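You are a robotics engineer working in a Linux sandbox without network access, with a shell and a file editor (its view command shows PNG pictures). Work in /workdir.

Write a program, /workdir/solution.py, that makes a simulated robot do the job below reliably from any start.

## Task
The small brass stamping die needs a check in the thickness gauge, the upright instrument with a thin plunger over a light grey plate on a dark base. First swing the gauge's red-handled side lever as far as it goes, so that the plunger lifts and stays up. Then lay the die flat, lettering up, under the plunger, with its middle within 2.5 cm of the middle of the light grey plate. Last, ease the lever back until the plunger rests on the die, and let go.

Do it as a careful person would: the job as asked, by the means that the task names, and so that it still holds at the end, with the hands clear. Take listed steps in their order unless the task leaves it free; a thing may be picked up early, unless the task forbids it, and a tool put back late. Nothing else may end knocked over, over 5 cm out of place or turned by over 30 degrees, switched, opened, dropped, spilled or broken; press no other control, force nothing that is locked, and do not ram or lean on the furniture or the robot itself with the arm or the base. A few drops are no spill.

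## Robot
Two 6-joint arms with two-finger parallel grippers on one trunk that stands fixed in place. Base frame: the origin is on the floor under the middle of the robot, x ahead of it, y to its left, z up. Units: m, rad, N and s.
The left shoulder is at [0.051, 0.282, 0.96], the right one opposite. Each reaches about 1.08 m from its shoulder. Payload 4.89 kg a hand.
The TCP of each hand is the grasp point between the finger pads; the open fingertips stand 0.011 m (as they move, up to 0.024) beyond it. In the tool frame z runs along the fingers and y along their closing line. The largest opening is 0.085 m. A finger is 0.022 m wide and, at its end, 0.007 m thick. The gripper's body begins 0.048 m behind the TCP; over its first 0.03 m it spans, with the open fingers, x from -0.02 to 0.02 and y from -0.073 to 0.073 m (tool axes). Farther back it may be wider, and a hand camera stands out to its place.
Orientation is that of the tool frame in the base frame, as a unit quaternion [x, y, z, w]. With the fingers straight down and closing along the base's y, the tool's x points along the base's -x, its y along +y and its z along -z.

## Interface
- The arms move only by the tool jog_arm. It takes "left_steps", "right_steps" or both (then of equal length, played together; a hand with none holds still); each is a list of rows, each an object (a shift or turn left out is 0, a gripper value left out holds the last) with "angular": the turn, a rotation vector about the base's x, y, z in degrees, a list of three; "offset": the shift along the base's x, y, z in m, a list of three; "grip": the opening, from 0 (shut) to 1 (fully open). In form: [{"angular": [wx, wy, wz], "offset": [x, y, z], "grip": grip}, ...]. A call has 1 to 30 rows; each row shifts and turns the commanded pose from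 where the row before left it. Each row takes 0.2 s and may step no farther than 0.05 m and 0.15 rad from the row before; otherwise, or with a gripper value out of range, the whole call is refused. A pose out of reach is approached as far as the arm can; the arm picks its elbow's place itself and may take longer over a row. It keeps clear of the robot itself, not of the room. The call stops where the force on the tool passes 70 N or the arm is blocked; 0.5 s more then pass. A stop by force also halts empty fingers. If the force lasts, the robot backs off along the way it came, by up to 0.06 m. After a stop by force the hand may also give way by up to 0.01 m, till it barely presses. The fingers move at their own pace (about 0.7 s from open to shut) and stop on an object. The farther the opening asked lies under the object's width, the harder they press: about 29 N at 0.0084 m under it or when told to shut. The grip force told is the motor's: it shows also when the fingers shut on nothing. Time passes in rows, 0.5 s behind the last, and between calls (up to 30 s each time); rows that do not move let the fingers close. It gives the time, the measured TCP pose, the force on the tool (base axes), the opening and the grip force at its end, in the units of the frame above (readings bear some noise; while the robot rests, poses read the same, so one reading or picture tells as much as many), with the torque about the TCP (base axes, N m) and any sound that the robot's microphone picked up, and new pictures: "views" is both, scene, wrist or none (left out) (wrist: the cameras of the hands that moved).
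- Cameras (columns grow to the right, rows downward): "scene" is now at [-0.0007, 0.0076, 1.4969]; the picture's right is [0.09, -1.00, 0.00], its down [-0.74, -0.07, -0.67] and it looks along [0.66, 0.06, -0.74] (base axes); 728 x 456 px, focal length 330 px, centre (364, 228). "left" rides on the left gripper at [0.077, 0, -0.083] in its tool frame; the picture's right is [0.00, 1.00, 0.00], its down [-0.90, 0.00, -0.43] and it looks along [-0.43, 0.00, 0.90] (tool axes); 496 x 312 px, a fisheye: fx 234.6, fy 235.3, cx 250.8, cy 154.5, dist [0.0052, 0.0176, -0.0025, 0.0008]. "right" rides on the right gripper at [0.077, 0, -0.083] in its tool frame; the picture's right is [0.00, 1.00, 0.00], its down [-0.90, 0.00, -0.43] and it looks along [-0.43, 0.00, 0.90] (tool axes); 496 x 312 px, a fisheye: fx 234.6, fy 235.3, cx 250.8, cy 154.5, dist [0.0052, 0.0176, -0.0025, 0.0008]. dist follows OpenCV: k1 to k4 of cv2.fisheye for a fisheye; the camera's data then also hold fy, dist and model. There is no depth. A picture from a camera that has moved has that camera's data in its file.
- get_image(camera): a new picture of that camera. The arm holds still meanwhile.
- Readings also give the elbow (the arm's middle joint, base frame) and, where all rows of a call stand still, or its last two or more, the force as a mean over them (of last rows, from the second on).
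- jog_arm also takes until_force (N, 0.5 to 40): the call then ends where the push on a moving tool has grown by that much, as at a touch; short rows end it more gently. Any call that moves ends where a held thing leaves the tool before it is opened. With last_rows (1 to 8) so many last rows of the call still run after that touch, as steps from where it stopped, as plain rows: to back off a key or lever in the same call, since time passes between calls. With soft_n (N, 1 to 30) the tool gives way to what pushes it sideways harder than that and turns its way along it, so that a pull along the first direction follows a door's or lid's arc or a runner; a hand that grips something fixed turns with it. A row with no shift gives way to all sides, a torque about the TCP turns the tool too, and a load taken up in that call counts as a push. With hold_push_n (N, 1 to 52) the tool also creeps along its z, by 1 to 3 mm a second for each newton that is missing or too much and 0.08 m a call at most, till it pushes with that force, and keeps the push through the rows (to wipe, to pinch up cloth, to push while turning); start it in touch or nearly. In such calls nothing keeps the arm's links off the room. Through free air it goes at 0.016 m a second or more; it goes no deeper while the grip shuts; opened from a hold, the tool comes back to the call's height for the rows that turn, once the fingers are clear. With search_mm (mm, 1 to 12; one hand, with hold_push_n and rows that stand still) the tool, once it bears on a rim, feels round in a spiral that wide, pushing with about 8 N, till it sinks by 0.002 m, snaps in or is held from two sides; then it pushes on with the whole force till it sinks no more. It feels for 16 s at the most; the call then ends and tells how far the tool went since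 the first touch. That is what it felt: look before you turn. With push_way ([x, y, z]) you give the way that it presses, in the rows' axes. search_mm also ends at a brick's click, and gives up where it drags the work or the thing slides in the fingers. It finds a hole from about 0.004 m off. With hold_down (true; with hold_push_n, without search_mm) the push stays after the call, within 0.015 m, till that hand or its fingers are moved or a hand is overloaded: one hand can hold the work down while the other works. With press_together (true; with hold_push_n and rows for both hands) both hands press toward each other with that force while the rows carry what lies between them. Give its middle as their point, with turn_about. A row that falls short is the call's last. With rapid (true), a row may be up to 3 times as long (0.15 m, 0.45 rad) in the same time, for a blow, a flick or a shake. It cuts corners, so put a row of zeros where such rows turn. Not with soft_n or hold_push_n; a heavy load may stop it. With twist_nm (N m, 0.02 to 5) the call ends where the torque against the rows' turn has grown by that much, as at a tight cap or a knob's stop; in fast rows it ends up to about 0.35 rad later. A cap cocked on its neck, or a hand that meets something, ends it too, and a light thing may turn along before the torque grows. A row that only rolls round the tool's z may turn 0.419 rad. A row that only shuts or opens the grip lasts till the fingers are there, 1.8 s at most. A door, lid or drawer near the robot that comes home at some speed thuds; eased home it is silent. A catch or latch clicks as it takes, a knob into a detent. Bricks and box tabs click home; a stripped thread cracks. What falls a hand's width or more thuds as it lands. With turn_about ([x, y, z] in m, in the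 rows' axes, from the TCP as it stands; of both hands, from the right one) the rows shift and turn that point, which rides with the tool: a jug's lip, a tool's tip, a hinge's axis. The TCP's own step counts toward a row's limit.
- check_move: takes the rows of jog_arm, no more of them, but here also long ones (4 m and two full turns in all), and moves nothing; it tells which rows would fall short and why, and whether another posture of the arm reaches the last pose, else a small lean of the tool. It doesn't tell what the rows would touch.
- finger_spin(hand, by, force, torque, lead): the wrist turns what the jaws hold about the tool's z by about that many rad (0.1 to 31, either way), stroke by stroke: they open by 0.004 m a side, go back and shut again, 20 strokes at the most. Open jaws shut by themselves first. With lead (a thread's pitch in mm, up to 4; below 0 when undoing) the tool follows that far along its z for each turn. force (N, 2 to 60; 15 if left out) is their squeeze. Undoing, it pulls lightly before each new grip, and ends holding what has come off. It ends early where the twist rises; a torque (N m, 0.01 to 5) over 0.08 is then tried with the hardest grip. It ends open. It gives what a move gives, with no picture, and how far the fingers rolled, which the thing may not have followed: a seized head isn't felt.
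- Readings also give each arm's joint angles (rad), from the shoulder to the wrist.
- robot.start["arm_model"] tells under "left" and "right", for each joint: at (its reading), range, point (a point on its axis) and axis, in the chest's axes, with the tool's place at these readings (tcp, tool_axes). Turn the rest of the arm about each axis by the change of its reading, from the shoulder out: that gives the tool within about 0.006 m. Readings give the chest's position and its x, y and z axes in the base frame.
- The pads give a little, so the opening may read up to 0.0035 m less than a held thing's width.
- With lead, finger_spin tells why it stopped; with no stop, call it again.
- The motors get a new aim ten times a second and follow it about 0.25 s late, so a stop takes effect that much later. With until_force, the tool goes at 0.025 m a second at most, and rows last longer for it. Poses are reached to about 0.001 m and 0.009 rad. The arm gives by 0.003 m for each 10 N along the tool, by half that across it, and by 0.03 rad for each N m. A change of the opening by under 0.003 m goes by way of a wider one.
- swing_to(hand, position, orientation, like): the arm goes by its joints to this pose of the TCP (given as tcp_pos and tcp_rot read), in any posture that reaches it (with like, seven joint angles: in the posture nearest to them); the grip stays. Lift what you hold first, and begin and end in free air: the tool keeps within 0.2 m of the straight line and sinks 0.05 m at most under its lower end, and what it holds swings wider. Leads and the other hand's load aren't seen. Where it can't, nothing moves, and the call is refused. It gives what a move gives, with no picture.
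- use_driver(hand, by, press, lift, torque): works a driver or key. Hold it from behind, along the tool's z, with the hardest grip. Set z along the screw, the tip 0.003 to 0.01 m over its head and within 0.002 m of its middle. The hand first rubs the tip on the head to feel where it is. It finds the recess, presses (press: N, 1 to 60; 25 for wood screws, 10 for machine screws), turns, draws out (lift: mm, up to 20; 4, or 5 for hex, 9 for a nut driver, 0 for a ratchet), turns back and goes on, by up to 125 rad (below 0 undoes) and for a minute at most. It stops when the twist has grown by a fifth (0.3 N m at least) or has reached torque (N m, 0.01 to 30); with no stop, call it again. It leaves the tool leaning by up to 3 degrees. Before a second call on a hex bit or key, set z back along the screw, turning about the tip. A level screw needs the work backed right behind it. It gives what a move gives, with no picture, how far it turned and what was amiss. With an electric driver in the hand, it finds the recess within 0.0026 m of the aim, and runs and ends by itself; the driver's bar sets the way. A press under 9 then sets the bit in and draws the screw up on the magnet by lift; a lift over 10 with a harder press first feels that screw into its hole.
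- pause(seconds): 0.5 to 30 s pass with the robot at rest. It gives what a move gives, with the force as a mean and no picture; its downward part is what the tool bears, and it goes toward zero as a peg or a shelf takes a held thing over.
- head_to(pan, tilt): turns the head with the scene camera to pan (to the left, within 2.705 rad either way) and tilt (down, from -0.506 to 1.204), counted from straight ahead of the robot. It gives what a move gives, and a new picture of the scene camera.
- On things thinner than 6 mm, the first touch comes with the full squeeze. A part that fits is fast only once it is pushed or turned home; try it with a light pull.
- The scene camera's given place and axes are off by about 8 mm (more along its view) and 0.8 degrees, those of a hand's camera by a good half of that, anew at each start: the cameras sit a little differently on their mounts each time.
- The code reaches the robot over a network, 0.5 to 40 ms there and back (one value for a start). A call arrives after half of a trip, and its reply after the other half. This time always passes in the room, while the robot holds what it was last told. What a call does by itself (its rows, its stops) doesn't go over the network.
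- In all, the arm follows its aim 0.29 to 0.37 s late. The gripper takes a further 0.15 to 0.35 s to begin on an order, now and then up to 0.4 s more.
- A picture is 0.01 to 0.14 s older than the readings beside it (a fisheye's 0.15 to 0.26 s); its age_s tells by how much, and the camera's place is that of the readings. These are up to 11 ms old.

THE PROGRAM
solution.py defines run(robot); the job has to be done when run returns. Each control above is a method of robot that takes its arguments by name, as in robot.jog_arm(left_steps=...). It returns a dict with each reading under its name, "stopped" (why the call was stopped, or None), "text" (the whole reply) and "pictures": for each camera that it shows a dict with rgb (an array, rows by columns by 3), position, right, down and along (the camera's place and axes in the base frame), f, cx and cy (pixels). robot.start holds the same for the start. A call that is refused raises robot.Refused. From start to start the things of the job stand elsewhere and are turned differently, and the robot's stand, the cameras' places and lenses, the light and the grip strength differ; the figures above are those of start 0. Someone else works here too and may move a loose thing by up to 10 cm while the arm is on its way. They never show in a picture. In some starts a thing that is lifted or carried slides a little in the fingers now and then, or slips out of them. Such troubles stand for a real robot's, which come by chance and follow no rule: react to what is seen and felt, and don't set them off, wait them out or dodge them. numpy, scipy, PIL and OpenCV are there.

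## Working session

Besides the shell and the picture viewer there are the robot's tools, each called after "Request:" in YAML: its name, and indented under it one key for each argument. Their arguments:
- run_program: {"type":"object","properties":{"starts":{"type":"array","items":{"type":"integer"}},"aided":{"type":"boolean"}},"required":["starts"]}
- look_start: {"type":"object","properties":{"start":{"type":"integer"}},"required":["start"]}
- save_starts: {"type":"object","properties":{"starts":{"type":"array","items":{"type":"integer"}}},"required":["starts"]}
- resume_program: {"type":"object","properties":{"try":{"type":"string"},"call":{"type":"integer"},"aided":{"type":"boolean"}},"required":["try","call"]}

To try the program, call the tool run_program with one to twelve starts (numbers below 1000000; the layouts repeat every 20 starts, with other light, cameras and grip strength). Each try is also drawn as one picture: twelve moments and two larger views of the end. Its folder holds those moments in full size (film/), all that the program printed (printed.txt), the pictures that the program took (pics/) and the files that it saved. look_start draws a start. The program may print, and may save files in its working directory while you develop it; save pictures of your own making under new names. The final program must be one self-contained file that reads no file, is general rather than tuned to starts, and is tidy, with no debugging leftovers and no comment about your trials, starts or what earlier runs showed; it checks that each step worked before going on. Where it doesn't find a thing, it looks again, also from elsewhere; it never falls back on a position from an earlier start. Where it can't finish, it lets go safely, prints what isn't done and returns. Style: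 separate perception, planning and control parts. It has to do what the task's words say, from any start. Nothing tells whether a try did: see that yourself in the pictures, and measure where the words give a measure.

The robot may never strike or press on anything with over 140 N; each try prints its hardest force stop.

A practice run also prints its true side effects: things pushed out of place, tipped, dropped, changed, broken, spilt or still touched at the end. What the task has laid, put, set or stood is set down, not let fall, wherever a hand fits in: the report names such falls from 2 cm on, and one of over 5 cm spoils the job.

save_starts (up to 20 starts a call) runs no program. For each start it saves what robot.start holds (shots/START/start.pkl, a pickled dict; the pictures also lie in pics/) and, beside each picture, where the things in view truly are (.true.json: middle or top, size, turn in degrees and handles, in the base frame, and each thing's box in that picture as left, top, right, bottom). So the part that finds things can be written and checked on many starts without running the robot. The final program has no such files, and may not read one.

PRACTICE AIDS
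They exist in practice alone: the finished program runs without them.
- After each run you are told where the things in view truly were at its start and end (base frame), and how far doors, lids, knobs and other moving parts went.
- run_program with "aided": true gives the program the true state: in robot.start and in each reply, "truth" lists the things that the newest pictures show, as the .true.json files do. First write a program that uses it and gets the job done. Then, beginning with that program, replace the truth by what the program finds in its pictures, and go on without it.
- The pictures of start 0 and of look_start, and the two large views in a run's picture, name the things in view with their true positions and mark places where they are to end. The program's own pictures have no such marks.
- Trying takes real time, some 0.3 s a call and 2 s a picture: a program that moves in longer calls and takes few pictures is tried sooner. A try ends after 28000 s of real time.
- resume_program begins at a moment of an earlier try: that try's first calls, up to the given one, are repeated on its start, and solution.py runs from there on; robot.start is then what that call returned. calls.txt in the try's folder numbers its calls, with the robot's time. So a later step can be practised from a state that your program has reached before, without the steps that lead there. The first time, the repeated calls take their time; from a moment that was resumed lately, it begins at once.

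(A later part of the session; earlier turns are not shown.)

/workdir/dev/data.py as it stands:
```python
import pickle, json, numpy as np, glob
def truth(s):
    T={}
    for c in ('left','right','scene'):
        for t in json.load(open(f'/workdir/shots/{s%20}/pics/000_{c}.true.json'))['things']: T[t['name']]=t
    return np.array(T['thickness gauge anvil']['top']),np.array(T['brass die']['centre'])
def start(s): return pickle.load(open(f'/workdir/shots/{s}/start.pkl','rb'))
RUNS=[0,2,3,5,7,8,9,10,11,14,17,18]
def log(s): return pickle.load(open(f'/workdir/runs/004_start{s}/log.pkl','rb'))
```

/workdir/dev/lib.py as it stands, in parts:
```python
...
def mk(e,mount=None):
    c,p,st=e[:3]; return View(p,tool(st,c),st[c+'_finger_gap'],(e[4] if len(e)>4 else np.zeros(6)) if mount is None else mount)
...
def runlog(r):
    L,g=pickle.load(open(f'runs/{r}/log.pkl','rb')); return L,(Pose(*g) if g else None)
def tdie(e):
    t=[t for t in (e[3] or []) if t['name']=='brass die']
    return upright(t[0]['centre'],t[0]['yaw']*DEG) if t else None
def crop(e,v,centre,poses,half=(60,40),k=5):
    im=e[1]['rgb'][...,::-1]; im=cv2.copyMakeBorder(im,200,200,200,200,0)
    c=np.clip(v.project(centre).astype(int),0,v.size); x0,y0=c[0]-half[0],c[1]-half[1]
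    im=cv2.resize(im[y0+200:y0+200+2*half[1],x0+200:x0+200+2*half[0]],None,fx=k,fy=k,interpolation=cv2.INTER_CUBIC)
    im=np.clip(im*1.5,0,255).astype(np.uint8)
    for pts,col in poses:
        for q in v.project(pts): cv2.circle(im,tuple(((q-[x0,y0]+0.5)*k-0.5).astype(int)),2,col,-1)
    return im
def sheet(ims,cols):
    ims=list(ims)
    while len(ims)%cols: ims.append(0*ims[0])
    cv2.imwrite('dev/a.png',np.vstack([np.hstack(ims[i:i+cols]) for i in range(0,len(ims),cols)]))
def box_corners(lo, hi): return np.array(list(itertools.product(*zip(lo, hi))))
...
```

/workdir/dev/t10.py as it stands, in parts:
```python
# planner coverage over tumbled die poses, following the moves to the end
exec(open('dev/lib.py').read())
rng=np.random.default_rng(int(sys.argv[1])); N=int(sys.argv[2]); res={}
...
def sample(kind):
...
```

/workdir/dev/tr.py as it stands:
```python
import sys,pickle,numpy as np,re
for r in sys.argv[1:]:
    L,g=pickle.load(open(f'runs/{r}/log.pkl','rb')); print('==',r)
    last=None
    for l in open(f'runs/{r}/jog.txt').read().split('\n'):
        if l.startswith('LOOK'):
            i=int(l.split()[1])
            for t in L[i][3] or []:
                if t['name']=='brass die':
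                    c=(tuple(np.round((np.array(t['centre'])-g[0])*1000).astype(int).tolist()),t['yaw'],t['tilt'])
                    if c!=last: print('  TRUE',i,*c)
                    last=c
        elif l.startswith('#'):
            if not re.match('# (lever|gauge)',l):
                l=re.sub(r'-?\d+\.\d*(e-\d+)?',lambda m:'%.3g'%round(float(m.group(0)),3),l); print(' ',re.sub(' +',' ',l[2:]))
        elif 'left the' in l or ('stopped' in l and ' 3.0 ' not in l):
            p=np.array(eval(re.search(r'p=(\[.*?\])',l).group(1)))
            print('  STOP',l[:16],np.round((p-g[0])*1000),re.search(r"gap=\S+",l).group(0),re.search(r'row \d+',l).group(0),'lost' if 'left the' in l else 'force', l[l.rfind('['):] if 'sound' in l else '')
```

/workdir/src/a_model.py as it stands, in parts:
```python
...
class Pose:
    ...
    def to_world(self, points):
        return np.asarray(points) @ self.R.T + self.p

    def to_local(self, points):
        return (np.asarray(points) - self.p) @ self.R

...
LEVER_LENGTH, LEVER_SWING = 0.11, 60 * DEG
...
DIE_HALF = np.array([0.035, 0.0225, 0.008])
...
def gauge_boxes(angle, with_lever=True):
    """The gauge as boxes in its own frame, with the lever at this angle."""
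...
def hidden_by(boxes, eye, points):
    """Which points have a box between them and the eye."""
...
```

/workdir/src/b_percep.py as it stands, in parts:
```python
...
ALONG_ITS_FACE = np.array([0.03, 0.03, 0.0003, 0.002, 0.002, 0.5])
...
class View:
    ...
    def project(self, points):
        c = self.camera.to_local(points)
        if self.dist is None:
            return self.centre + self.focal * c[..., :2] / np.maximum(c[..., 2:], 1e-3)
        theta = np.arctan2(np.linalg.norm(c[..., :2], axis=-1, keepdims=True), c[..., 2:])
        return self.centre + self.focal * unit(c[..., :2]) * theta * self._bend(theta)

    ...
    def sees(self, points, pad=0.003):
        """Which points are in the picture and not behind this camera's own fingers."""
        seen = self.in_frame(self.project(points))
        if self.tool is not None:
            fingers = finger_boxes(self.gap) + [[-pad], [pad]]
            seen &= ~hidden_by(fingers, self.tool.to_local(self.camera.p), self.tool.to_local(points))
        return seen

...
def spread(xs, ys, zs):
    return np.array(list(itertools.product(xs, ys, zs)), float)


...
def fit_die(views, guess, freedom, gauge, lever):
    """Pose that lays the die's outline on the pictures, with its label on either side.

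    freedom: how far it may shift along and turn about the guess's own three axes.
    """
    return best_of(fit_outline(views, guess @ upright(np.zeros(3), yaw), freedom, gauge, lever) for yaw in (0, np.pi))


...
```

Request:
run_program:
  starts: [9,10,11,14,17,18,1,12,13]
  aided: true

```text
start 9: the program ran to its end; ended at 135 s after 72 calls; force stops 0; side effects: none; picture: runs/009_start9/film.png
truly, at the start (base frame, m): thickness gauge lifting lever middle [0.9, 0.098, 1.0], turned to -0.0 degrees (shut 0.0, open 60.0); brass die middle [0.746, 0.345, 0.808], turned -90.0 degrees; thickness gauge anvil top [0.905, 0.18, 0.838], turned -90.0 degrees
truly, at the end (base frame, m): thickness gauge lifting lever middle [0.907, 0.098, 1.03], turned to 23.7 degrees (shut 0.0, open 60.0); brass die middle [0.906, 0.179, 0.846], turned 179.0 degrees; thickness gauge anvil top [0.905, 0.18, 0.838], turned -90.0 degrees; thickness gauge power switch middle [0.877, 0.18, 0.99], turned to 0.0 degrees (shut 0.0, open 90.0); thickness gauge foot middle [0.925, 0.18, 0.909], slid to 0.0158 (shut 0.0, open 0.04); board coupon middle [0.704, -0.05, 0.801], turned -93.0 degrees; board coupon middle [0.804, -0.05, 0.801], turned -92.0 degrees; board coupon middle [0.904, -0.05, 0.801], turned -90.0 degrees
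truly, parts that move: thickness gauge lifting lever turns from 0 (shut) to 60 (open) degrees: -0 at the start, -0 to 60 on the way, 23.7 at the end; thickness gauge power switch turns from 0 (shut) to 90 (open) degrees: 0 at the start, 0 to 0 on the way, 0 at the end; thickness gauge foot slides from 0 (shut) to 40 (open) mm: -0 at the start, -0 to 40 on the way, 15.8 at the end; counting scale power switch turns from 0 (shut) to 90 (open) degrees: 0 at the start, 0 to 0 on the way, 0 at the end; moisture meter power switch turns from 0 (shut) to 90 (open) degrees: 0 at the start, 0 to 0 on the way, 0 at the end
Done: the plunger rests on the die.

start 10: the program ran to its end; ended at 137 s after 76 calls; force stops 0; side effects: none; picture: runs/009_start10/film.png
truly, at the start (base frame, m): thickness gauge lifting lever middle [0.65, 0.149, 1.0], turned to -0.0 degrees (shut 0.0, open 60.0); brass die middle [0.52, 0.2, 0.808], turned -90.0 degrees; thickness gauge anvil top [0.655, 0.23, 0.838], turned -90.0 degrees; thickness gauge power switch middle [0.627, 0.23, 0.99], turned to 0.0 degrees (shut 0.0, open 90.0)
truly, at the end (base frame, m): thickness gauge lifting lever middle [0.657, 0.149, 1.03], turned to 23.7 degrees (shut 0.0, open 60.0); brass die middle [0.662, 0.229, 0.846], turned -90.0 degrees; thickness gauge anvil top [0.655, 0.23, 0.838], turned -90.0 degrees; thickness gauge power switch middle [0.627, 0.23, 0.99], turned to 0.0 degrees (shut 0.0, open 90.0); thickness gauge foot middle [0.675, 0.23, 0.909], slid to 0.0158 (shut 0.0, open 0.04); board coupon middle [0.445, 0.0, 0.801], turned -93.0 degrees; board coupon middle [0.545, 0.0, 0.801], turned -92.0 degrees; board coupon middle [0.645, 0.0, 0.801], turned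 -90.0 degrees; star bow middle [0.37, -0.458, 0.813], turned -14.0 degrees; star bow middle [0.37, -0.386, 0.813], turned -123.0 degrees; star bow middle [0.44, -0.458, 0.813], turned -161.0 degrees
truly, parts that move: thickness gauge lifting lever turns from 0 (shut) to 60 (open) degrees: -0 at the start, -0 to 60 on the way, 23.7 at the end; thickness gauge power switch turns from 0 (shut) to 90 (open) degrees: 0 at the start, 0 to 0 on the way, 0 at the end; thickness gauge foot slides from 0 (shut) to 40 (open) mm: -0 at the start, -0 to 40 on the way, 15.8 at the end; counting scale power switch turns from 0 (shut) to 90 (open) degrees: 0 at the start, 0 to 0 on the way, 0 at the end
Done: the plunger rests on the die.

start 11: the program ran to its end; ended at 134 s after 76 calls; force stops 0; side effects: none; picture: runs/009_start11/film.png
truly, at the start (base frame, m): thickness gauge lifting lever middle [0.7, 0.299, 1.0], turned to -0.0 degrees (shut 0.0, open 60.0); brass die middle [0.347, 0.264, 0.808], turned -90.0 degrees; thickness gauge anvil top [0.705, 0.38, 0.838], turned -90.0 degrees; thickness gauge power switch middle [0.677, 0.38, 0.99], turned to 0.0 degrees (shut 0.0, open 90.0); star bow middle [0.42, -0.092, 0.813], turned -20.0 degrees; board coupon middle [0.405, 0.037, 0.801], turned -93.0 degrees; star bow middle [0.49, -0.092, 0.813], turned -95.0 degrees; star bow middle [0.42, -0.164, 0.813], turned -40.0 degrees
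truly, at the end (base frame, m): thickness gauge lifting lever middle [0.707, 0.299, 1.03], turned to 23.7 degrees (shut 0.0, open 60.0); brass die middle [0.706, 0.379, 0.846], turned -180.0 degrees; thickness gauge anvil top [0.705, 0.38, 0.838], turned -90.0 degrees; thickness gauge power switch middle [0.677, 0.38, 0.99], turned to 0.0 degrees (shut 0.0, open 90.0); thickness gauge foot middle [0.725, 0.38, 0.909], slid to 0.0158 (shut 0.0, open 0.04); board coupon middle [0.505, 0.037, 0.801], turned -92.0 degrees
truly, parts that move: thickness gauge lifting lever turns from 0 (shut) to 60 (open) degrees: -0 at the start, -0 to 60 on the way, 23.7 at the end; thickness gauge power switch turns from 0 (shut) to 90 (open) degrees: 0 at the start, 0 to 0 on the way, 0 at the end; thickness gauge foot slides from 0 (shut) to 40 (open) mm: -0 at the start, -0 to 40 on the way, 15.8 at the end; counting scale power switch turns from 0 (shut) to 90 (open) degrees: 0 at the start, 0 to 0 on the way, 0 at the end
Done: the plunger rests on the die.

start 14: the program ran to its end; ended at 175 s after 101 calls; force stops 0; side effects: none; picture: runs/009_start14/film.png
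truly, at the start (base frame, m): thickness gauge lifting lever middle [0.8, 0.099, 1.0], turned to -0.0 degrees (shut 0.0, open 60.0); brass die middle [0.656, 0.054, 0.808], turned -90.0 degrees; thickness gauge anvil top [0.805, 0.18, 0.838], turned -90.0 degrees
truly, at the end (base frame, m): thickness gauge lifting lever middle [0.807, 0.099, 1.03], turned to 23.7 degrees (shut 0.0, open 60.0); brass die middle [0.806, 0.18, 0.846], turned 0.0 degrees; thickness gauge anvil top [0.805, 0.18, 0.838], turned -90.0 degrees; thickness gauge power switch middle [0.777, 0.18, 0.99], turned to 0.0 degrees (shut 0.0, open 90.0); thickness gauge foot middle [0.825, 0.18, 0.909], slid to 0.0158 (shut 0.0, open 0.04); board coupon middle [0.605, -0.098, 0.801], turned -92.0 degrees; board coupon middle [0.505, -0.098, 0.801], turned -93.0 degrees; board coupon middle [0.705, -0.098, 0.801], turned -90.0 degrees
truly, parts that move: thickness gauge lifting lever turns from 0 (shut) to 60 (open) degrees: -0 at the start, -0 to 60 on the way, 23.7 at the end; thickness gauge power switch turns from 0 (shut) to 90 (open) degrees: 0 at the start, 0 to 0 on the way, 0 at the end; thickness gauge foot slides from 0 (shut) to 40 (open) mm: -0 at the start, -0 to 40 on the way, 15.8 at the end; counting scale power switch turns from 0 (shut) to 90 (open) degrees: 0 at the start, 0 to 0 on the way, 0 at the end
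STOP stopped in row 8 (left hand): the held thing left the tool; the commanded pose is now the measured one
Trying again: stopped in row 8 (left hand): the held thing left the tool.
Done: the plunger rests on the die.

start 17: the program ran to its end; ended at 135 s after 76 calls; force stops 0; side effects: none; picture: runs/009_start17/film.png
truly, at the start (base frame, m): thickness gauge lifting lever middle [0.7, 0.099, 1.0], turned to -0.0 degrees (shut 0.0, open 60.0); brass die middle [0.494, -0.035, 0.808], turned -90.0 degrees; thickness gauge anvil top [0.705, 0.18, 0.838], turned -90.0 degrees; board coupon middle [0.505, -0.165, 0.801], turned -92.0 degrees; board coupon middle [0.405, -0.165, 0.801], turned -93.0 degrees; thickness gauge power switch middle [0.677, 0.18, 0.99], turned to 0.0 degrees (shut 0.0, open 90.0); counting scale power switch middle [0.64, -0.3, 0.863], turned to 0.0 degrees (shut 0.0, open 90.0); star bow middle [0.42, -0.292, 0.813], turned -20.0 degrees; star bow middle [0.49, -0.292, 0.813], turned -95.0 degrees
truly, at the end (base frame, m): thickness gauge lifting lever middle [0.707, 0.099, 1.03], turned to 23.7 degrees (shut 0.0, open 60.0); brass die middle [0.705, 0.18, 0.846], turned 0.0 degrees; thickness gauge anvil top [0.705, 0.18, 0.838], turned -90.0 degrees; thickness gauge power switch middle [0.677, 0.18, 0.99], turned to 0.0 degrees (shut 0.0, open 90.0); thickness gauge foot middle [0.725, 0.18, 0.909], slid to 0.0158 (shut 0.0, open 0.04); board coupon middle [0.505, -0.165, 0.801], turned -92.0 degrees; star bow middle [0.42, -0.436, 0.813], turned -123.0 degrees
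truly, parts that move: thickness gauge lifting lever turns from 0 (shut) to 60 (open) degrees: -0 at the start, -0 to 60 on the way, 23.7 at the end; thickness gauge power switch turns from 0 (shut) to 90 (open) degrees: 0 at the start, 0 to 0 on the way, 0 at the end; counting scale power switch turns from 0 (shut) to 90 (open) degrees: 0 at the start, 0 to 0 on the way, 0 at the end; thickness gauge foot slides from 0 (shut) to 40 (open) mm: -0 at the start, -0 to 40 on the way, 15.8 at the end; counting scale tare button slides from 0 (shut) to 5 (open) mm: -0 at the start, -0 to -0 on the way, -0 at the end
Done: the plunger rests on the die.

start 18: the program ran to its end; ended at 132 s after 76 calls; force stops 0; side effects: none; picture: runs/009_start18/film.png
truly, at the start (base frame, m): thickness gauge lifting lever middle [0.7, 0.199, 1.0], turned to -0.0 degrees (shut 0.0, open 60.0); brass die middle [0.511, 0.086, 0.808], turned -90.0 degrees; thickness gauge anvil top [0.705, 0.28, 0.838], turned -90.0 degrees; thickness gauge power switch middle [0.677, 0.28, 0.99], turned to 0.0 degrees (shut 0.0, open 90.0); counting scale power switch middle [0.64, -0.2, 0.863], turned to 0.0 degrees (shut 0.0, open 90.0); star bow middle [0.49, -0.192, 0.813], turned -95.0 degrees; star bow middle [0.42, -0.192, 0.813], turned -20.0 degrees; board coupon middle [0.505, -0.051, 0.801], turned -92.0 degrees; board coupon middle [0.405, -0.051, 0.801], turned -93.0 degrees; star bow middle [0.49, -0.264, 0.813], turned -55.0 degrees; star bow middle [0.42, -0.264, 0.813], turned -40.0 degrees; board coupon middle [0.605, -0.051, 0.801], turned -90.0 degrees; counting scale tare button middle [0.617, -0.3, 0.86], slid to -0.0 (shut 0.0, open 0.005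); parts tray middle [0.455, -0.3, 0.815], turned -90.0 degrees
truly, at the end (base frame, m): thickness gauge lifting lever middle [0.707, 0.199, 1.03], turned to 23.7 degrees (shut 0.0, open 60.0); brass die middle [0.705, 0.279, 0.846], turned 0.0 degrees; thickness gauge anvil top [0.705, 0.28, 0.838], turned -90.0 degrees; thickness gauge power switch middle [0.677, 0.28, 0.99], turned to 0.0 degrees (shut 0.0, open 90.0); thickness gauge foot middle [0.725, 0.28, 0.909], slid to 0.0158 (shut 0.0, open 0.04); board coupon middle [0.505, -0.051, 0.801], turned -92.0 degrees; board coupon middle [0.605, -0.051, 0.801], turned -90.0 degrees; board coupon middle [0.405, -0.051, 0.801], turned -93.0 degrees; star bow middle [0.42, -0.408, 0.813], turned -14.0 degrees
truly, parts that move: thickness gauge lifting lever turns from 0 (shut) to 60 (open) degrees: -0 at the start, -0 to 60 on the way, 23.7 at the end; thickness gauge power switch turns from 0 (shut) to 90 (open) degrees: 0 at the start, 0 to 0 on the way, 0 at the end; counting scale power switch turns from 0 (shut) to 90 (open) degrees: 0 at the start, 0 to 0 on the way, 0 at the end; counting scale tare button slides from 0 (shut) to 5 (open) mm: -0 at the start, -0 to -0 on the way, -0 at the end; thickness gauge foot slides from 0 (shut) to 40 (open) mm: -0 at the start, -0 to 40 on the way, 15.8 at the end
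Done: the plunger rests on the die.

start 1: the program ran to its end; ended at 949 s after 764 calls; force stops 0; side effects: die tipped; picture: runs/009_start1/film.png
truly, at the start (base frame, m): thickness gauge lifting lever middle [0.7, 0.099, 1.0], turned to -0.0 degrees (shut 0.0, open 60.0); brass die middle [0.475, 0.053, 0.808], turned -90.0 degrees; thickness gauge anvil top [0.705, 0.18, 0.838], turned -90.0 degrees
truly, at the end (base frame, m): thickness gauge lifting lever middle [0.737, 0.099, 1.064], turned to 59.2 degrees (shut 0.0, open 60.0); brass die middle [0.496, 0.182, 0.822], turned -180.0 degrees; thickness gauge anvil top [0.705, 0.18, 0.838], turned -90.0 degrees; thickness gauge power switch middle [0.677, 0.18, 0.99], turned to 0.0 degrees (shut 0.0, open 90.0); thickness gauge foot middle [0.725, 0.18, 0.932], slid to 0.0395 (shut 0.0, open 0.04); board coupon middle [0.549, -0.05, 0.801], turned -92.0 degrees; board coupon middle [0.449, -0.05, 0.801], turned -93.0 degrees; board coupon middle [0.649, -0.05, 0.801], turned -90.0 degrees; star bow middle [0.42, -0.436, 0.813], turned -123.0 degrees
truly, parts that move: thickness gauge lifting lever turns from 0 (shut) to 60 (open) degrees: -0 at the start, -0 to 60 on the way, 59.2 at the end; thickness gauge power switch turns from 0 (shut) to 90 (open) degrees: 0 at the start, 0 to 0 on the way, 0 at the end; thickness gauge foot slides from 0 (shut) to 40 (open) mm: -0 at the start, -0 to 40 on the way, 39.5 at the end; counting scale power switch turns from 0 (shut) to 90 (open) degrees: 0 at the start, 0 to 0 on the way, 0 at the end
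STOP stopped in row 20 (left hand): the held thing left the tool; the commanded pose is now the measured one
Trying again: stopped in row 20 (left hand): the held thing left the tool.
Trying again: the die is not between the fingers.
STOP stopped in row 8 (left hand): the held thing left the tool; the commanded pose is now the measured one
Trying again: stopped in row 8 (left hand): the held thing left the tool.
STOP stopped in row 11 (left hand): the held thing left the tool; the commanded pose is now the measured one
Trying again: stopped in row 11 (left hand): the held thing left the tool.
STOP stopped in row 18 (left hand): the held thing left the tool; the commanded pose is now the measured one
Trying again: stopped in row 18 (left hand): the held thing left the tool.
STOP stopped in row 9 (left hand): the held thing left the tool; the commanded pose is now the measured one
Trying again: stopped in row 9 (left hand): the held thing left the tool.
Trying again: the die is no longer where it was seen.
Trying again: the die is no longer where it was seen.
Trying again: the die is no longer where it was seen.
Trying again: the die is no longer where it was seen.
Trying again: the die is no longer where it was seen.
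Trying again: the die is no longer where it was seen.
Trying again: the die is no longer where it was seen.
Trying again: the die is no longer where it was seen.
Trying again: the die is no longer where it was seen.
Trying again: the die is no longer where it was seen.
Trying again: the die is no longer where it was seen.
Trying again: the die is no longer where it was seen.
Trying again: the die is no longer where it was seen.
Trying again: the die is no longer where it was seen.
Trying again: the die is no longer where it was seen.
Trying again: the die is no longer where it was seen.
Trying again: the die is no longer where it was seen.
Trying again: the die is no longer where it was seen.
Trying again: the die is no longer where it was seen.
Trying again: the die is no longer where it was seen.
Trying again: the die is no longer where it was seen.
Trying again: the die is no longer where it was seen.
Trying again: the die is no longer where it was seen.
Not done: lay the die under the plunger; ease the lever back onto the die. Reason: it did not work out in many attempts.

start 12: the program ran to its end; ended at 160 s after 98 calls; force stops 0; side effects: none; picture: runs/009_start12/film.png
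truly, at the start (base frame, m): thickness gauge lifting lever middle [0.8, 0.149, 1.0], turned to -0.0 degrees (shut 0.0, open 60.0); brass die middle [0.46, 0.216, 0.808], turned -90.0 degrees; thickness gauge anvil top [0.805, 0.23, 0.838], turned -90.0 degrees
truly, at the end (base frame, m): thickness gauge lifting lever middle [0.807, 0.149, 1.03], turned to 23.7 degrees (shut 0.0, open 60.0); brass die middle [0.807, 0.231, 0.846], turned 0.0 degrees; thickness gauge anvil top [0.805, 0.23, 0.838], turned -90.0 degrees; thickness gauge power switch middle [0.777, 0.23, 0.99], turned to 0.0 degrees (shut 0.0, open 90.0); thickness gauge foot middle [0.825, 0.23, 0.909], slid to 0.0158 (shut 0.0, open 0.04); board coupon middle [0.605, -0.048, 0.801], turned -92.0 degrees; board coupon middle [0.705, -0.048, 0.801], turned -90.0 degrees; board coupon middle [0.505, -0.048, 0.801], turned -93.0 degrees
truly, parts that move: thickness gauge lifting lever turns from 0 (shut) to 60 (open) degrees: -0 at the start, -0 to 60 on the way, 23.7 at the end; thickness gauge power switch turns from 0 (shut) to 90 (open) degrees: 0 at the start, 0 to 0 on the way, 0 at the end; thickness gauge foot slides from 0 (shut) to 40 (open) mm: -0 at the start, -0 to 40 on the way, 15.8 at the end; counting scale power switch turns from 0 (shut) to 90 (open) degrees: 0 at the start, 0 to 0 on the way, 0 at the end
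Trying again: the die is no longer where it was seen.
Done: the plunger rests on the die.

start 13: the program ran to its end; ended at 130 s after 76 calls; force stops 0; side effects: none; picture: runs/009_start13/film.png
truly, at the start (base frame, m): thickness gauge lifting lever middle [0.75, 0.099, 1.0], turned to -0.0 degrees (shut 0.0, open 60.0); brass die middle [0.53, 0.284, 0.808], turned -90.0 degrees; thickness gauge anvil top [0.755, 0.18, 0.838], turned -90.0 degrees
truly, at the end (base frame, m): thickness gauge lifting lever middle [0.757, 0.099, 1.03], turned to 23.7 degrees (shut 0.0, open 60.0); brass die middle [0.756, 0.181, 0.846], turned 180.0 degrees; thickness gauge anvil top [0.755, 0.18, 0.838], turned -90.0 degrees; thickness gauge power switch middle [0.727, 0.18, 0.99], turned to 0.0 degrees (shut 0.0, open 90.0); thickness gauge foot middle [0.775, 0.18, 0.909], slid to 0.0158 (shut 0.0, open 0.04); board coupon middle [0.555, -0.012, 0.801], turned -92.0 degrees; board coupon middle [0.655, -0.012, 0.801], turned -90.0 degrees; board coupon middle [0.455, -0.012, 0.801], turned -93.0 degrees
truly, parts that move: thickness gauge lifting lever turns from 0 (shut) to 60 (open) degrees: -0 at the start, -0 to 60 on the way, 23.7 at the end; thickness gauge power switch turns from 0 (shut) to 90 (open) degrees: 0 at the start, 0 to 0 on the way, 0 at the end; thickness gauge foot slides from 0 (shut) to 40 (open) mm: -0 at the start, -0 to 40 on the way, 15.8 at the end; counting scale power switch turns from 0 (shut) to 90 (open) degrees: 0 at the start, 0 to 0 on the way, 0 at the end
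Done: the plunger rests on the die.
```

```bash
cd /workdir && python dev/tr.py 009_start1 | head -130; python dev/tr.py 009_start14
```

```text
== 009_start1
  TRUE 0 (-230, -127, -30) -90.0 0
  flat 0.92
  die [-0.23 -0.128 -0.03] 89.5 [ 0 -0 1]
  move [-0.007 -0.766 -0.643] 0.045 0.085 [-0.017 0 0.029] [ 0.766 -0.004 -0.643]
  confirm 0.913 [-0.001 0 0]
  STOP  78.6 l n=23  p= [-117.   -1.   37.] gap=0.0000 row 20 lost 
  TRUE 7 (-156, -21, -30) -23.0 0
  flat 1
  leaning 0.931 [ 0.043 -0.004 0.999 ]
  die [-0.156 -0.021 -0.03 ] -23.1 [-0 0 -1]
  move [ 0.278 0.65 -0.707] 0.07 0.085 [-0.21 0.013 0] [-0.004 -0.707 -0.707]
  confirm 1 [-0 0 0]
  TRUE 12 (-232, -50, -30) -19.0 0
  flat 1
  leaning 0.938 [0.041 0.005 0.999]
  die [-0.231 -0.051 -0.03] 160 [ 0 -0e+00 1e+00]
  move [ 0.722 -0.257 -0.643] 0.045 0.085 [-0.017 0 0.029] [ 0.766 -0.004 -0.643]
  confirm 1 [-0.001 -0.001 -0 ]
  STOP 156.3 l n=16  p= [-200.  -14.    6.] gap=0.0002 row 8 lost 
  TRUE 18 (-242, -46, -30) -20.0 0
  flat 1
  leaning 0.937 [ 0.04 -0.007 0.999]
  die [-0.241 -0.047 -0.03] -19.9 [-0 0 -1]
  move [-0.241 -0.665 -0.707] 0.07 0.085 [-0.21 -0.013 0] [ 0.004 0.707 -0.707]
  confirm 0.961 [-0 0.002 -0]
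  STOP 196.5 l n=18  p= [-223.  -18.   20.] gap=0.0000 row 11 lost 
  TRUE 23 (-233, -26, -30) -28.0 0
  flat 1
  leaning 0.971 [0.045 0.001 0.999 ]
  die [-0.233 -0.027 -0.03 ] 151 [ 0 -0e+00 1e+00]
  move [ 0.367 0.672 -0.643] 0.07 0.085 [-0.006 0 0.025] [ 0.766 -0.004 -0.643]
  confirm 1 [ 0 -0 -0]
  STOP 236.4 l n=19  p= [-56.   0.  34.] gap=0.0000 row 18 lost 
  TRUE 28 (-127, 0, -30) -87.0 0
  flat 0.9
  leaning 0.925 [ 0.013 -0.022 1]
  die [-0.128 -0.001 -0.03] 92.8 [-0 -0 1]
  move [ 0.765 0.038 -0.643] 0.07 0.085 [-0.006 0 0.025] [ 0.766 -0.004 -0.643]
  confirm 1 [ 0 -0.001 -0.001]
  STOP 277.7 l n=13  p= [-114.    1.   30.] gap=0.0000 row 9 lost 
  TRUE 34 (-153, -1, -30) -116.0 0
  flat 1
  leaning 0.939 [0.03 0.021 0.999]
  die [-0.153 -0.002 -0.03] 63.3 [ 0 -0 -1]
  move [ 0.632 -0.318 -0.707] 0.07 0.085 [-0.21 -0.013 0] [ 0.004 0.707 -0.707]
  confirm 1 [ 0 -0.001 0]
  TRUE 39 (-209, 2, -16) -180.0 90
  flat 0.165
  leaning 0.784 [-0.007 1 0.004]
  die [-0.209 0.002 -0.014] -180 [-0.007 1 0.004]
  move [ 0.011 -0.639 -0.769] 0.07 0.085 [-0.006 0 0.025] [ 0.766 -0.004 -0.643]
  confirm 0.312 [ 0 -0.001 -0]
  flat 0.098
  leaning 0.765 [ 0.005 -1 -0.009]
  die [-0.209 0.002 -0.014] -180 [-0.005 1 0.009]
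  move [ 0.007 -0.636 -0.771] 0.07 0.085 [-0.006 0 0.025] [ 0.766 -0.004 -0.643]
  confirm 0.261 [-0 -0.002 -0 ]
  flat 0.176
  leaning 0.776 [ 0.007 -1 -0.011]
  die [-0.209 0.002 -0.015] -180 [-0.007 1 0.011]
  move [ 0.009 -0.634 -0.773] 0.07 0.085 [-0.006 0 0.025] [ 0.766 -0.004 -0.643]
  confirm 0.305 [ 0.001 -0 0]
  flat 0.17
  leaning 0.778 [ 0.009 -1 -0.008]
  die [-0.209 0.002 -0.014] -179 [-0.009 1 0.008]
  move [ 0.015 -0.636 -0.771] 0.07 0.085 [-0.006 0 0.025] [ 0.766 -0.004 -0.643]
  confirm 0.269 [ 0 -0.001 -0 ]
  flat 0.079
  leaning 0.77 [ 0.005 -1 -0.011]
  die [-0.208 0.002 -0.015] -180 [-0.005 1 0.011]
  move [ 0.009 -0.634 -0.773] 0.07 0.085 [-0.006 0 0.025] [ 0.766 -0.004 -0.643]
  confirm 0.311 [ 0.001 -0 -0]
  flat 0.113
  leaning 0.76 [ 0.004 -1 -0.009]
  die [-0.209 0.002 -0.014] -180 [-0.004 1 0.009]
  move [ 0.01 -0.635 -0.772] 0.07 0.085 [-0.006 0 0.025] [ 0.766 -0.004 -0.643]
  confirm 0.242 [-0 -0.001 -0]
  flat 0.169
  leaning 0.783 [-0.001 1 0.005]
  die [-0.209 0.002 -0.014] -180 [-0.001 1 0.005]
  move [ 0.006 -0.639 -0.769] 0.07 0.085 [-0.006 0 0.025] [ 0.766 -0.004 -0.643]
  confirm 0.296 [ 0 -0.001 -0]
  flat 0.103
  leaning 0.777 [ 0.005 -1 -0.01]
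  die [-0.209 0.002 -0.015] -180 [-0.005 1 0.01]
  move [ 0.005 -0.635 -0.773] 0.07 0.085 [-0.006 0 0.025] [ 0.766 -0.004 -0.643]
  confirm 0.297 [ 0 -0.001 -0]
  flat 0.089
  leaning 0.799 [ 0.006 -1 -0.012]
  die [-0.209 0.002 -0.015] -180 [-0.006 1 0.012]
  move [ 0.006 -0.633 -0.774] 0.07 0.085 [-0.006 0 0.025] [ 0.766 -0.004 -0.643]
  confirm 0.234 [-0 -0 -0]
  flat 0.148
  leaning 0.77 [-0.005 1 0.011 ]
  die [-0.209 0.002 -0.014] -180 [-0.005 1 0.011 ]
  move [ 0.006 -0.634 -0.773] 0.07 0.085 [-0.006 0 0.025] [ 0.766 -0.004 -0.643]
  confirm 0.213 [-0.001 -0.001 -0]
  flat 0.243
  leaning 0.777 [-0.004 1 0.011]
  die [-0.209 0.002 -0.015] -180 [-0.004 1 0.011]
  move [ 0.008 -0.634 -0.773] 0.07 0.085 [-0.006 0 0.025] [ 0.766 -0.004 -0.643]
  confirm 0.32 [ 0.001 -0 -0]
  flat 0.097
  leaning 0.789 [-0.004 1 0.011]
  die [-0.209 0.002 -0.014] -180 [-0.004 1 0.011]
  move [ 0.007 -0.634 -0.773] 0.07 0.085 [-0.006 0 0.025] [ 0.766 -0.004 -0.643]
  confirm 0.265 [ 0 -0.001 -0]
  flat 0.18
  leaning 0.737 [ 0.006 -1 -0.012]
  die [-0.209 0.002 -0.014] -180 [-0.006 1 0.012]
  move [ 0.008 -0.634 -0.774] 0.07 0.085 [-0.006 0 0.025] [ 0.766 -0.004 -0.643]
  confirm 0.264 [-0 -0 -0]
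  flat 0.167
  leaning 0.756 [ 0.005 -1 -0.014]
  die [-0.209 0.002 -0.015] -180 [-0.005 1 0.014]
  move [ 0.01 -0.632 -0.775 ] 0.07 0.085 [-0.006 0 0.025] [ 0.766 -0.004 -0.643]
  confirm 0.265 [ 0 -0.001 -0]
  flat 0.199
  leaning 0.793 [ 0.001 -1e+00 -0.009]
  die [-0.209 0.002 -0.015] -180 [-0.001 1e+00 0.009]
  move [ 0.003 -0.636 -0.772] 0.07 0.085 [-0.006 0 0.025] [ 0.766 -0.004 -0.643]
  confirm 0.282 [ 0.001 -0.001 -0]
  flat 0.087
  leaning 0.787 [-0.003 1 0.009]
  die [-0.209 0.002 -0.015] -180 [-0.003 1 0.009]
  move [ 0.006 -0.636 -0.772] 0.07 0.085 [-0.006 0 0.025] [ 0.766 -0.004 -0.643]
  confirm 0.276 [ 0 -0.001 -0]
  flat 0.204
  leaning 0.768 [ 0.008 -1 -0.011]
== 009_start14
  TRUE 0 (-149, -126, -29) -90.0 0
  flat 0.92
  die [-0.15 -0.126 -0.03 ] 89.9 [-0 0e+00 1e+00]
  move [ 0.766 -0.001 -0.643] 0.07 0.085 [-0.006 -0 0.025] [ 0.766 -0.001 -0.643]
  confirm 0.98 [-0 -0 -0]
  STOP  78.1 l n=17  p= [-163.  -56.   23.] gap=0.0001 row 8 lost 
  TRUE 7 (-162, -126, -29) -90.0 0
  flat 0.978
  leaning 0.95 [ 0.015 -0.018 1]
  die [-0.161 -0.126 -0.03] -89.8 [ 0 -0 1]
  move [ 0.003 -0.766 -0.643] 0.045 0.085 [-0.017 -0 0.029] [ 0.766 -0.001 -0.643]
  confirm 0.747 [ 0.001 -0.001 -0]
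  TRUE 12 (1, 0, 9) 0.0 0
  flat 0.935
  die [0.001 0 0.008] -180 [0 0e+00 1e+00]
  confirm 0.872 [-0.001 -0 -0 ]
```

View /workdir/runs/009_start1/film.png

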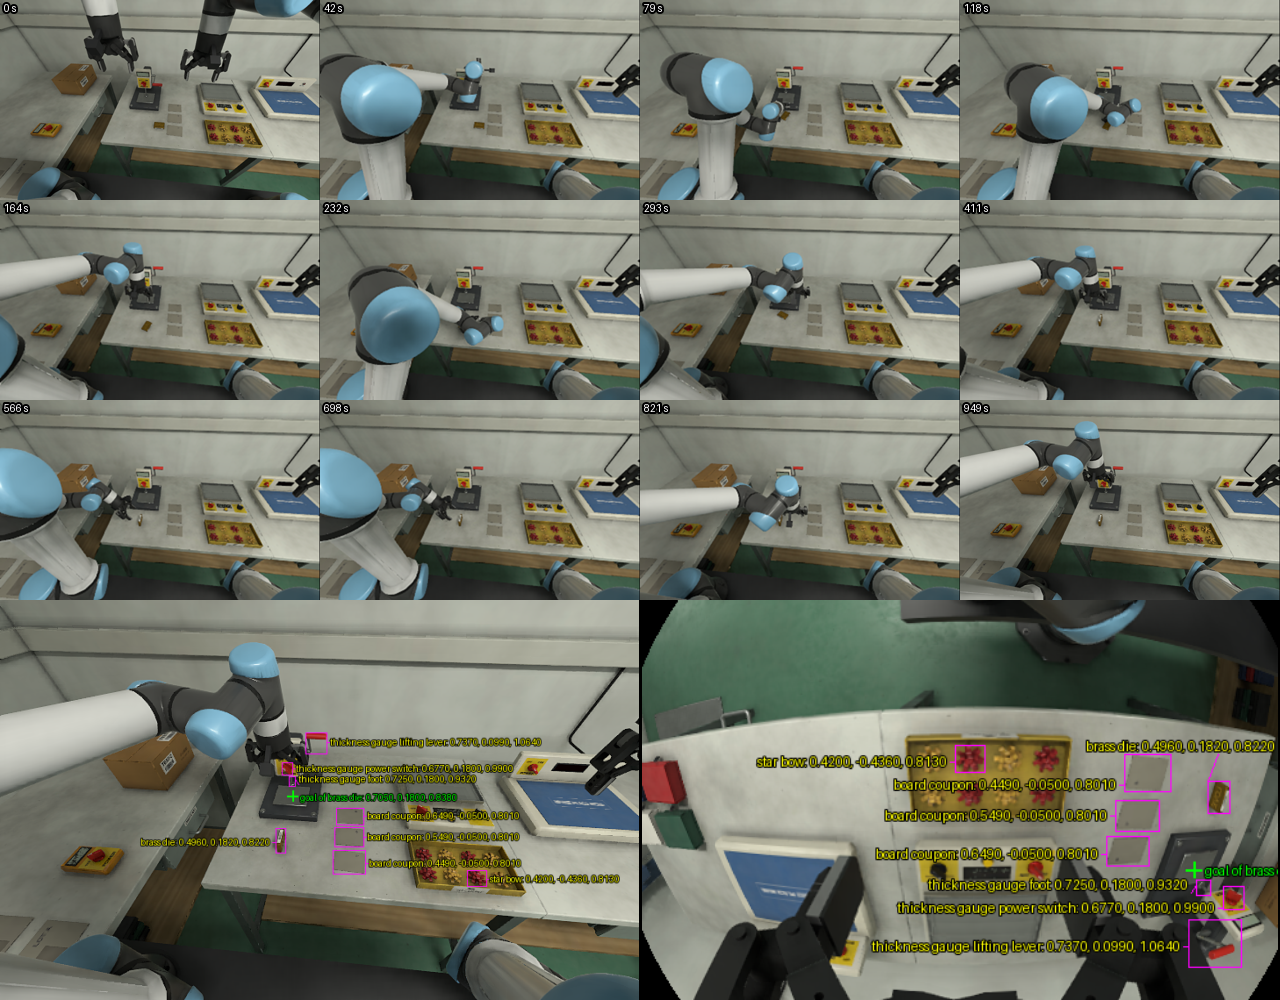

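```bash
cd /workdir && cat > dev/t12.py <<'E'
exec(open('dev/lib.py').read())
L,g=runlog('009_start1'); ims=[]
for i in (5,7,12,18,23,28,34,39,40,41,42,43):
    e=L[i]; v=mk(e); d=tdie(e)
    if d is None: continue
    grid = spread(np.linspace(-0.029, 0.029, 59), np.linspace(-0.008, 0.008, 17), [DIE_HALF[2]]).reshape(59, 17, 3)
    light = v.sample("light", v.project(d.to_world(grid)))
    s=(light / gaussian_filter1d(light, 5, axis=0)).std(0).mean()
    print(i,s,[t for t in e[3] if t['name']=='brass die'][0])
    im=crop(e,v,d.p,[],half=(50,40),k=4); cv2.putText(im,'%d %.4f'%(i,s),(5,20),0,0.7,(0,0,255),2); ims.append(im)
sheet(ims,4)
E
python dev/t12.py
```

```text
5 0.043272894 {'name': 'brass die', 'centre': [0.475, 0.053, 0.808], 'size': [0.07, 0.045, 0.016], 'yaw': -90.0, 'tilt': 0, 'foot_top_z': [0.8, 0.816]}
7 0.0133617055 {'name': 'brass die', 'centre': [0.549, 0.159, 0.808], 'size': [0.07, 0.045, 0.016], 'yaw': -23.0, 'tilt': 0, 'foot_top_z': [0.8, 0.816]}
12 0.014636852 {'name': 'brass die', 'centre': [0.473, 0.13, 0.808], 'size': [0.07, 0.045, 0.016], 'yaw': -19.0, 'tilt': 0, 'foot_top_z': [0.8, 0.816]}
18 0.016711997 {'name': 'brass die', 'centre': [0.463, 0.134, 0.808], 'size': [0.07, 0.045, 0.016], 'yaw': -20.0, 'tilt': 0, 'foot_top_z': [0.8, 0.816]}
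23 0.033211567 {'name': 'brass die', 'centre': [0.472, 0.154, 0.808], 'size': [0.07, 0.045, 0.016], 'yaw': -28.0, 'tilt': 0, 'foot_top_z': [0.8, 0.816]}
28 0.0078387335 {'name': 'brass die', 'centre': [0.578, 0.18, 0.808], 'size': [0.07, 0.045, 0.016], 'yaw': -87.0, 'tilt': 0, 'foot_top_z': [0.8, 0.816]}
34 0.0152682485 {'name': 'brass die', 'centre': [0.552, 0.179, 0.808], 'size': [0.07, 0.045, 0.016], 'yaw': -116.0, 'tilt': 0, 'foot_top_z': [0.8, 0.816]}
39 0.082874246 {'name': 'brass die', 'centre': [0.496, 0.182, 0.822], 'size': [0.07, 0.045, 0.016], 'yaw': -180.0, 'tilt': 90, 'foot_top_z': [0.8, 0.845]}
40 0.08872848 {'name': 'brass die', 'centre': [0.496, 0.182, 0.822], 'size': [0.07, 0.045, 0.016], 'yaw': -180.0, 'tilt': 90, 'foot_top_z': [0.8, 0.845]}
41 0.059743475 {'name': 'brass die', 'centre': [0.496, 0.182, 0.822], 'size': [0.07, 0.045, 0.016], 'yaw': -180.0, 'tilt': 90, 'foot_top_z': [0.8, 0.845]}
42 0.04860546 {'name': 'brass die', 'centre': [0.496, 0.182, 0.822], 'size': [0.07, 0.045, 0.016], 'yaw': -180.0, 'tilt': 90, 'foot_top_z': [0.8, 0.845]}
43 0.06473593 {'name': 'brass die', 'centre': [0.496, 0.182, 0.822], 'size': [0.07, 0.045, 0.016], 'yaw': -180.0, 'tilt': 90, 'foot_top_z': [0.8, 0.845]}
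```

View /workdir/dev/a.png

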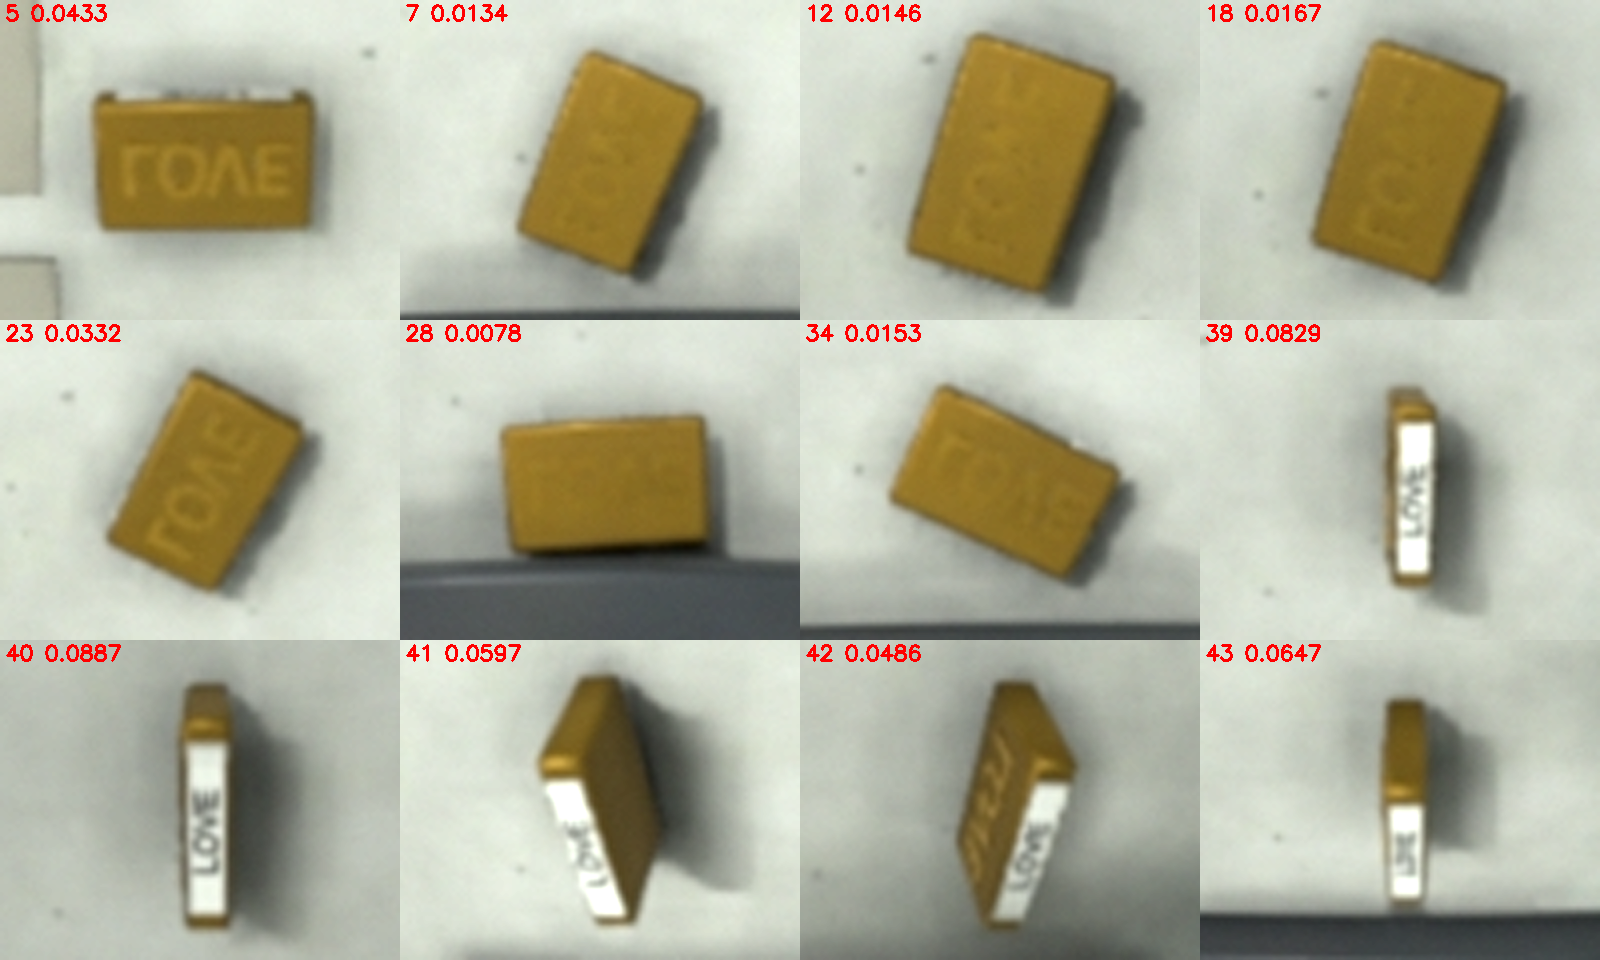

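```bash
cd /workdir && cat > dev/t13.py <<'E'
exec(open('dev/lib.py').read())
import os,collections
c=collections.Counter()
for r in sorted(os.listdir('runs')):
    if not os.path.exists(f'runs/{r}/log.pkl') or r<'006': continue
    L,g=runlog(r); seq=[]
    for i,e in enumerate(L):
        t=[t for t in (e[3] or []) if t['name']=='brass die']
        if t:
            k=(t[0]['tilt'],t[0]['yaw'])
            if not seq or seq[-1][1]!=k: seq.append((i,k))
    print(r,len(L),seq)
E
python dev/t13.py; cat > dev/t12.py <<'E'
exec(open('dev/lib.py').read())
L,g=runlog('009_start1')
cv2.imwrite('dev/a.png',cv2.resize(np.hstack([L[44][1]['rgb'][...,::-1],np.dstack([mk(L[44]).maps['brass']*255]*3).astype(np.uint8)]),None,fx=1.6,fy=1.6))
E
python dev/t12.py
```

```text
006_start1 20 [(0, (0, -90.0))]
006_start2 19 [(0, (0, -90.0)), (14, (1, -91.0)), (15, (0, -91.0))]
007_start0 12 [(0, (0, -90.0)), (7, (0, -179.0)), (8, (0, -180.0))]
007_start1 14 [(0, (0, -90.0)), (7, (0, -40.0)), (10, (2, 0.0)), (11, (0, -1.0))]
007_start3 12 [(0, (0, -90.0))]
007_start4 12 [(0, (0, -90.0)), (8, (0, -89.0))]
007_start5 14 [(0, (0, -90.0)), (5, (0, -94.0)), (9, (0, 0.0))]
007_start6 12 [(0, (0, -90.0)), (7, (0, 180.0))]
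007_start7 12 [(0, (0, -90.0)), (7, (1, -179.0)), (8, (0, -179.0)), (9, (0, -180.0))]
007_start8 12 [(0, (0, -90.0)), (7, (0, 180.0)), (8, (0, -180.0))]
008_start12 27 [(0, (0, -90.0)), (7, (180, -74.0)), (9, (90, 0.0)), (15, (90, 1.0)), (20, (0, 69.0)), (22, (0, 0.0))]
008_start13 26 [(0, (0, -90.0)), (7, (30, 180.0)), (12, (180, -129.0)), (15, (0, 129.0)), (17, (0, 146.0)), (19, (0, 145.0)), (21, (0, 180.0))]
008_start15 20 [(0, (0, -90.0)), (7, (10, 179.0)), (12, (0, 180.0)), (15, (0, 179.0))]
008_start16 17 [(0, (0, -90.0)), (7, (27, -26.0)), (12, (0, 90.0))]
008_start19 22 [(0, (0, -90.0)), (7, (180, -80.0)), (11, (90, 0.0)), (17, (0, 90.0))]
009_start1 155 [(0, (0, -90.0)), (7, (0, -23.0)), (12, (0, -19.0)), (18, (0, -20.0)), (23, (0, -28.0)), (28, (0, -87.0)), (34, (0, -116.0)), (39, (90, -180.0))]
009_start10 12 [(0, (0, -90.0))]
009_start11 12 [(0, (0, -90.0)), (7, (0, -180.0))]
009_start12 17 [(0, (0, -90.0)), (6, (0, -89.0)), (12, (0, 0.0))]
009_start13 12 [(0, (0, -90.0)), (7, (0, 180.0))]
009_start14 17 [(0, (0, -90.0)), (12, (0, 0.0))]
009_start17 12 [(0, (0, -90.0)), (7, (0, 0.0))]
009_start18 12 [(0, (0, -90.0)), (7, (0, 0.0))]
009_start9 12 [(0, (0, -90.0)), (7, (0, 179.0))]
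```

View /workdir/dev/a.png

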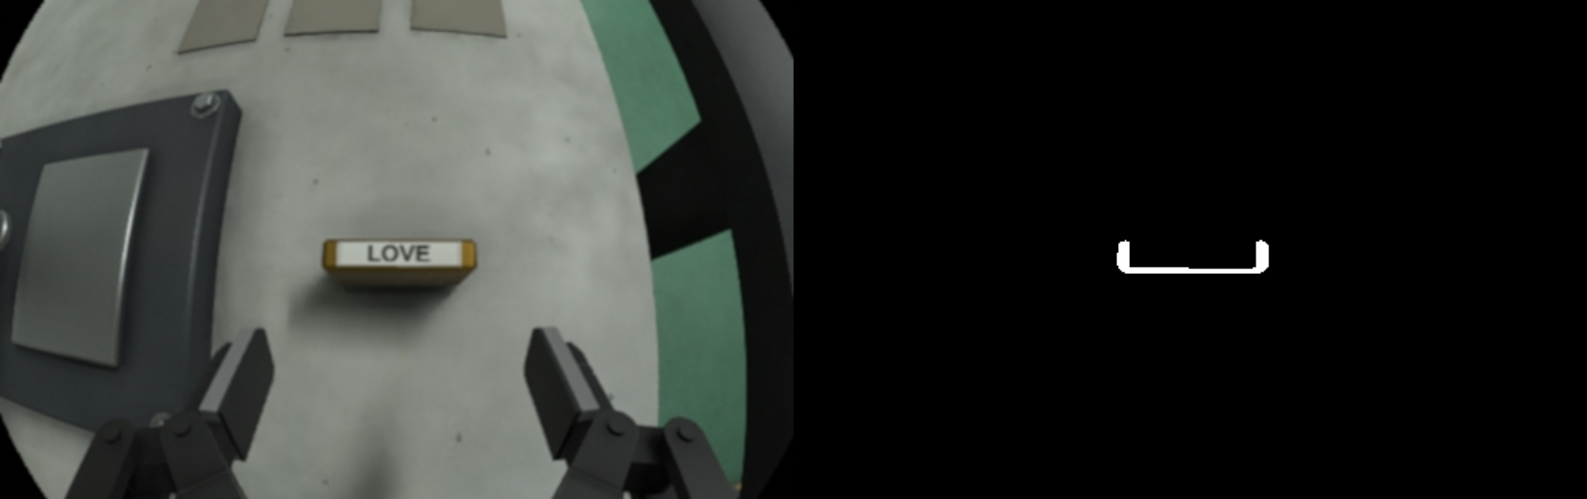

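```bash
cd /workdir && cat > dev/t14.py <<'E'
exec(open('dev/lib.py').read())
import os
out=[]
for r in sorted(os.listdir('runs')):
    if not os.path.exists(f'runs/{r}/log.pkl') or r<'006': continue
    L,g=runlog(r)
    if g is None: continue
    for i,e in enumerate(L[:45]):
        t=[t for t in (e[3] or []) if t['name']=='brass die']
        if not t or t[0]['tilt'] not in (0,180) or i<3: continue
        v=mk(e); d=tdie(e)
        if not v.sees(d.to_world(box_corners(-DIE_HALF,DIE_HALF))).all(): continue
        s=fit_die([v],d,ALONG_ITS_FACE,g,LEVER_SWING)
        if s.score<0.6: continue
        d=s.pose
        grid = spread(np.linspace(-0.035, 0.035, 141), np.linspace(-0.0225, 0.0225, 91), [DIE_HALF[2]]).reshape(141, 91, 3)
        W=d.to_world(grid)
        hid=hidden_by(gauge_boxes(LEVER_SWING),g.to_local(v.camera.p),g.to_local(W.reshape(-1,3))).reshape(141,91)
        uv=v.project(W)
        rgb=np.stack([map_coordinates(e[1]['rgb'][...,k].astype(float),[uv[...,1],uv[...,0]],order=1) for k in range(3)],-1)
        eye=d.to_local(v.camera.p)
        out.append(dict(r=r,i=i,up=t[0]['tilt']==0,light=v.sample('light',uv),rgb=rgb,hid=hid,eye=eye))
pickle.dump(out,open('dev/faces.pkl','wb')); print(len(out),sum(o['up'] for o in out))
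E
time python dev/t14.py
```

```text
216 207
real	1m43.141s
user	1m41.062s
sys	0m1.606s
```

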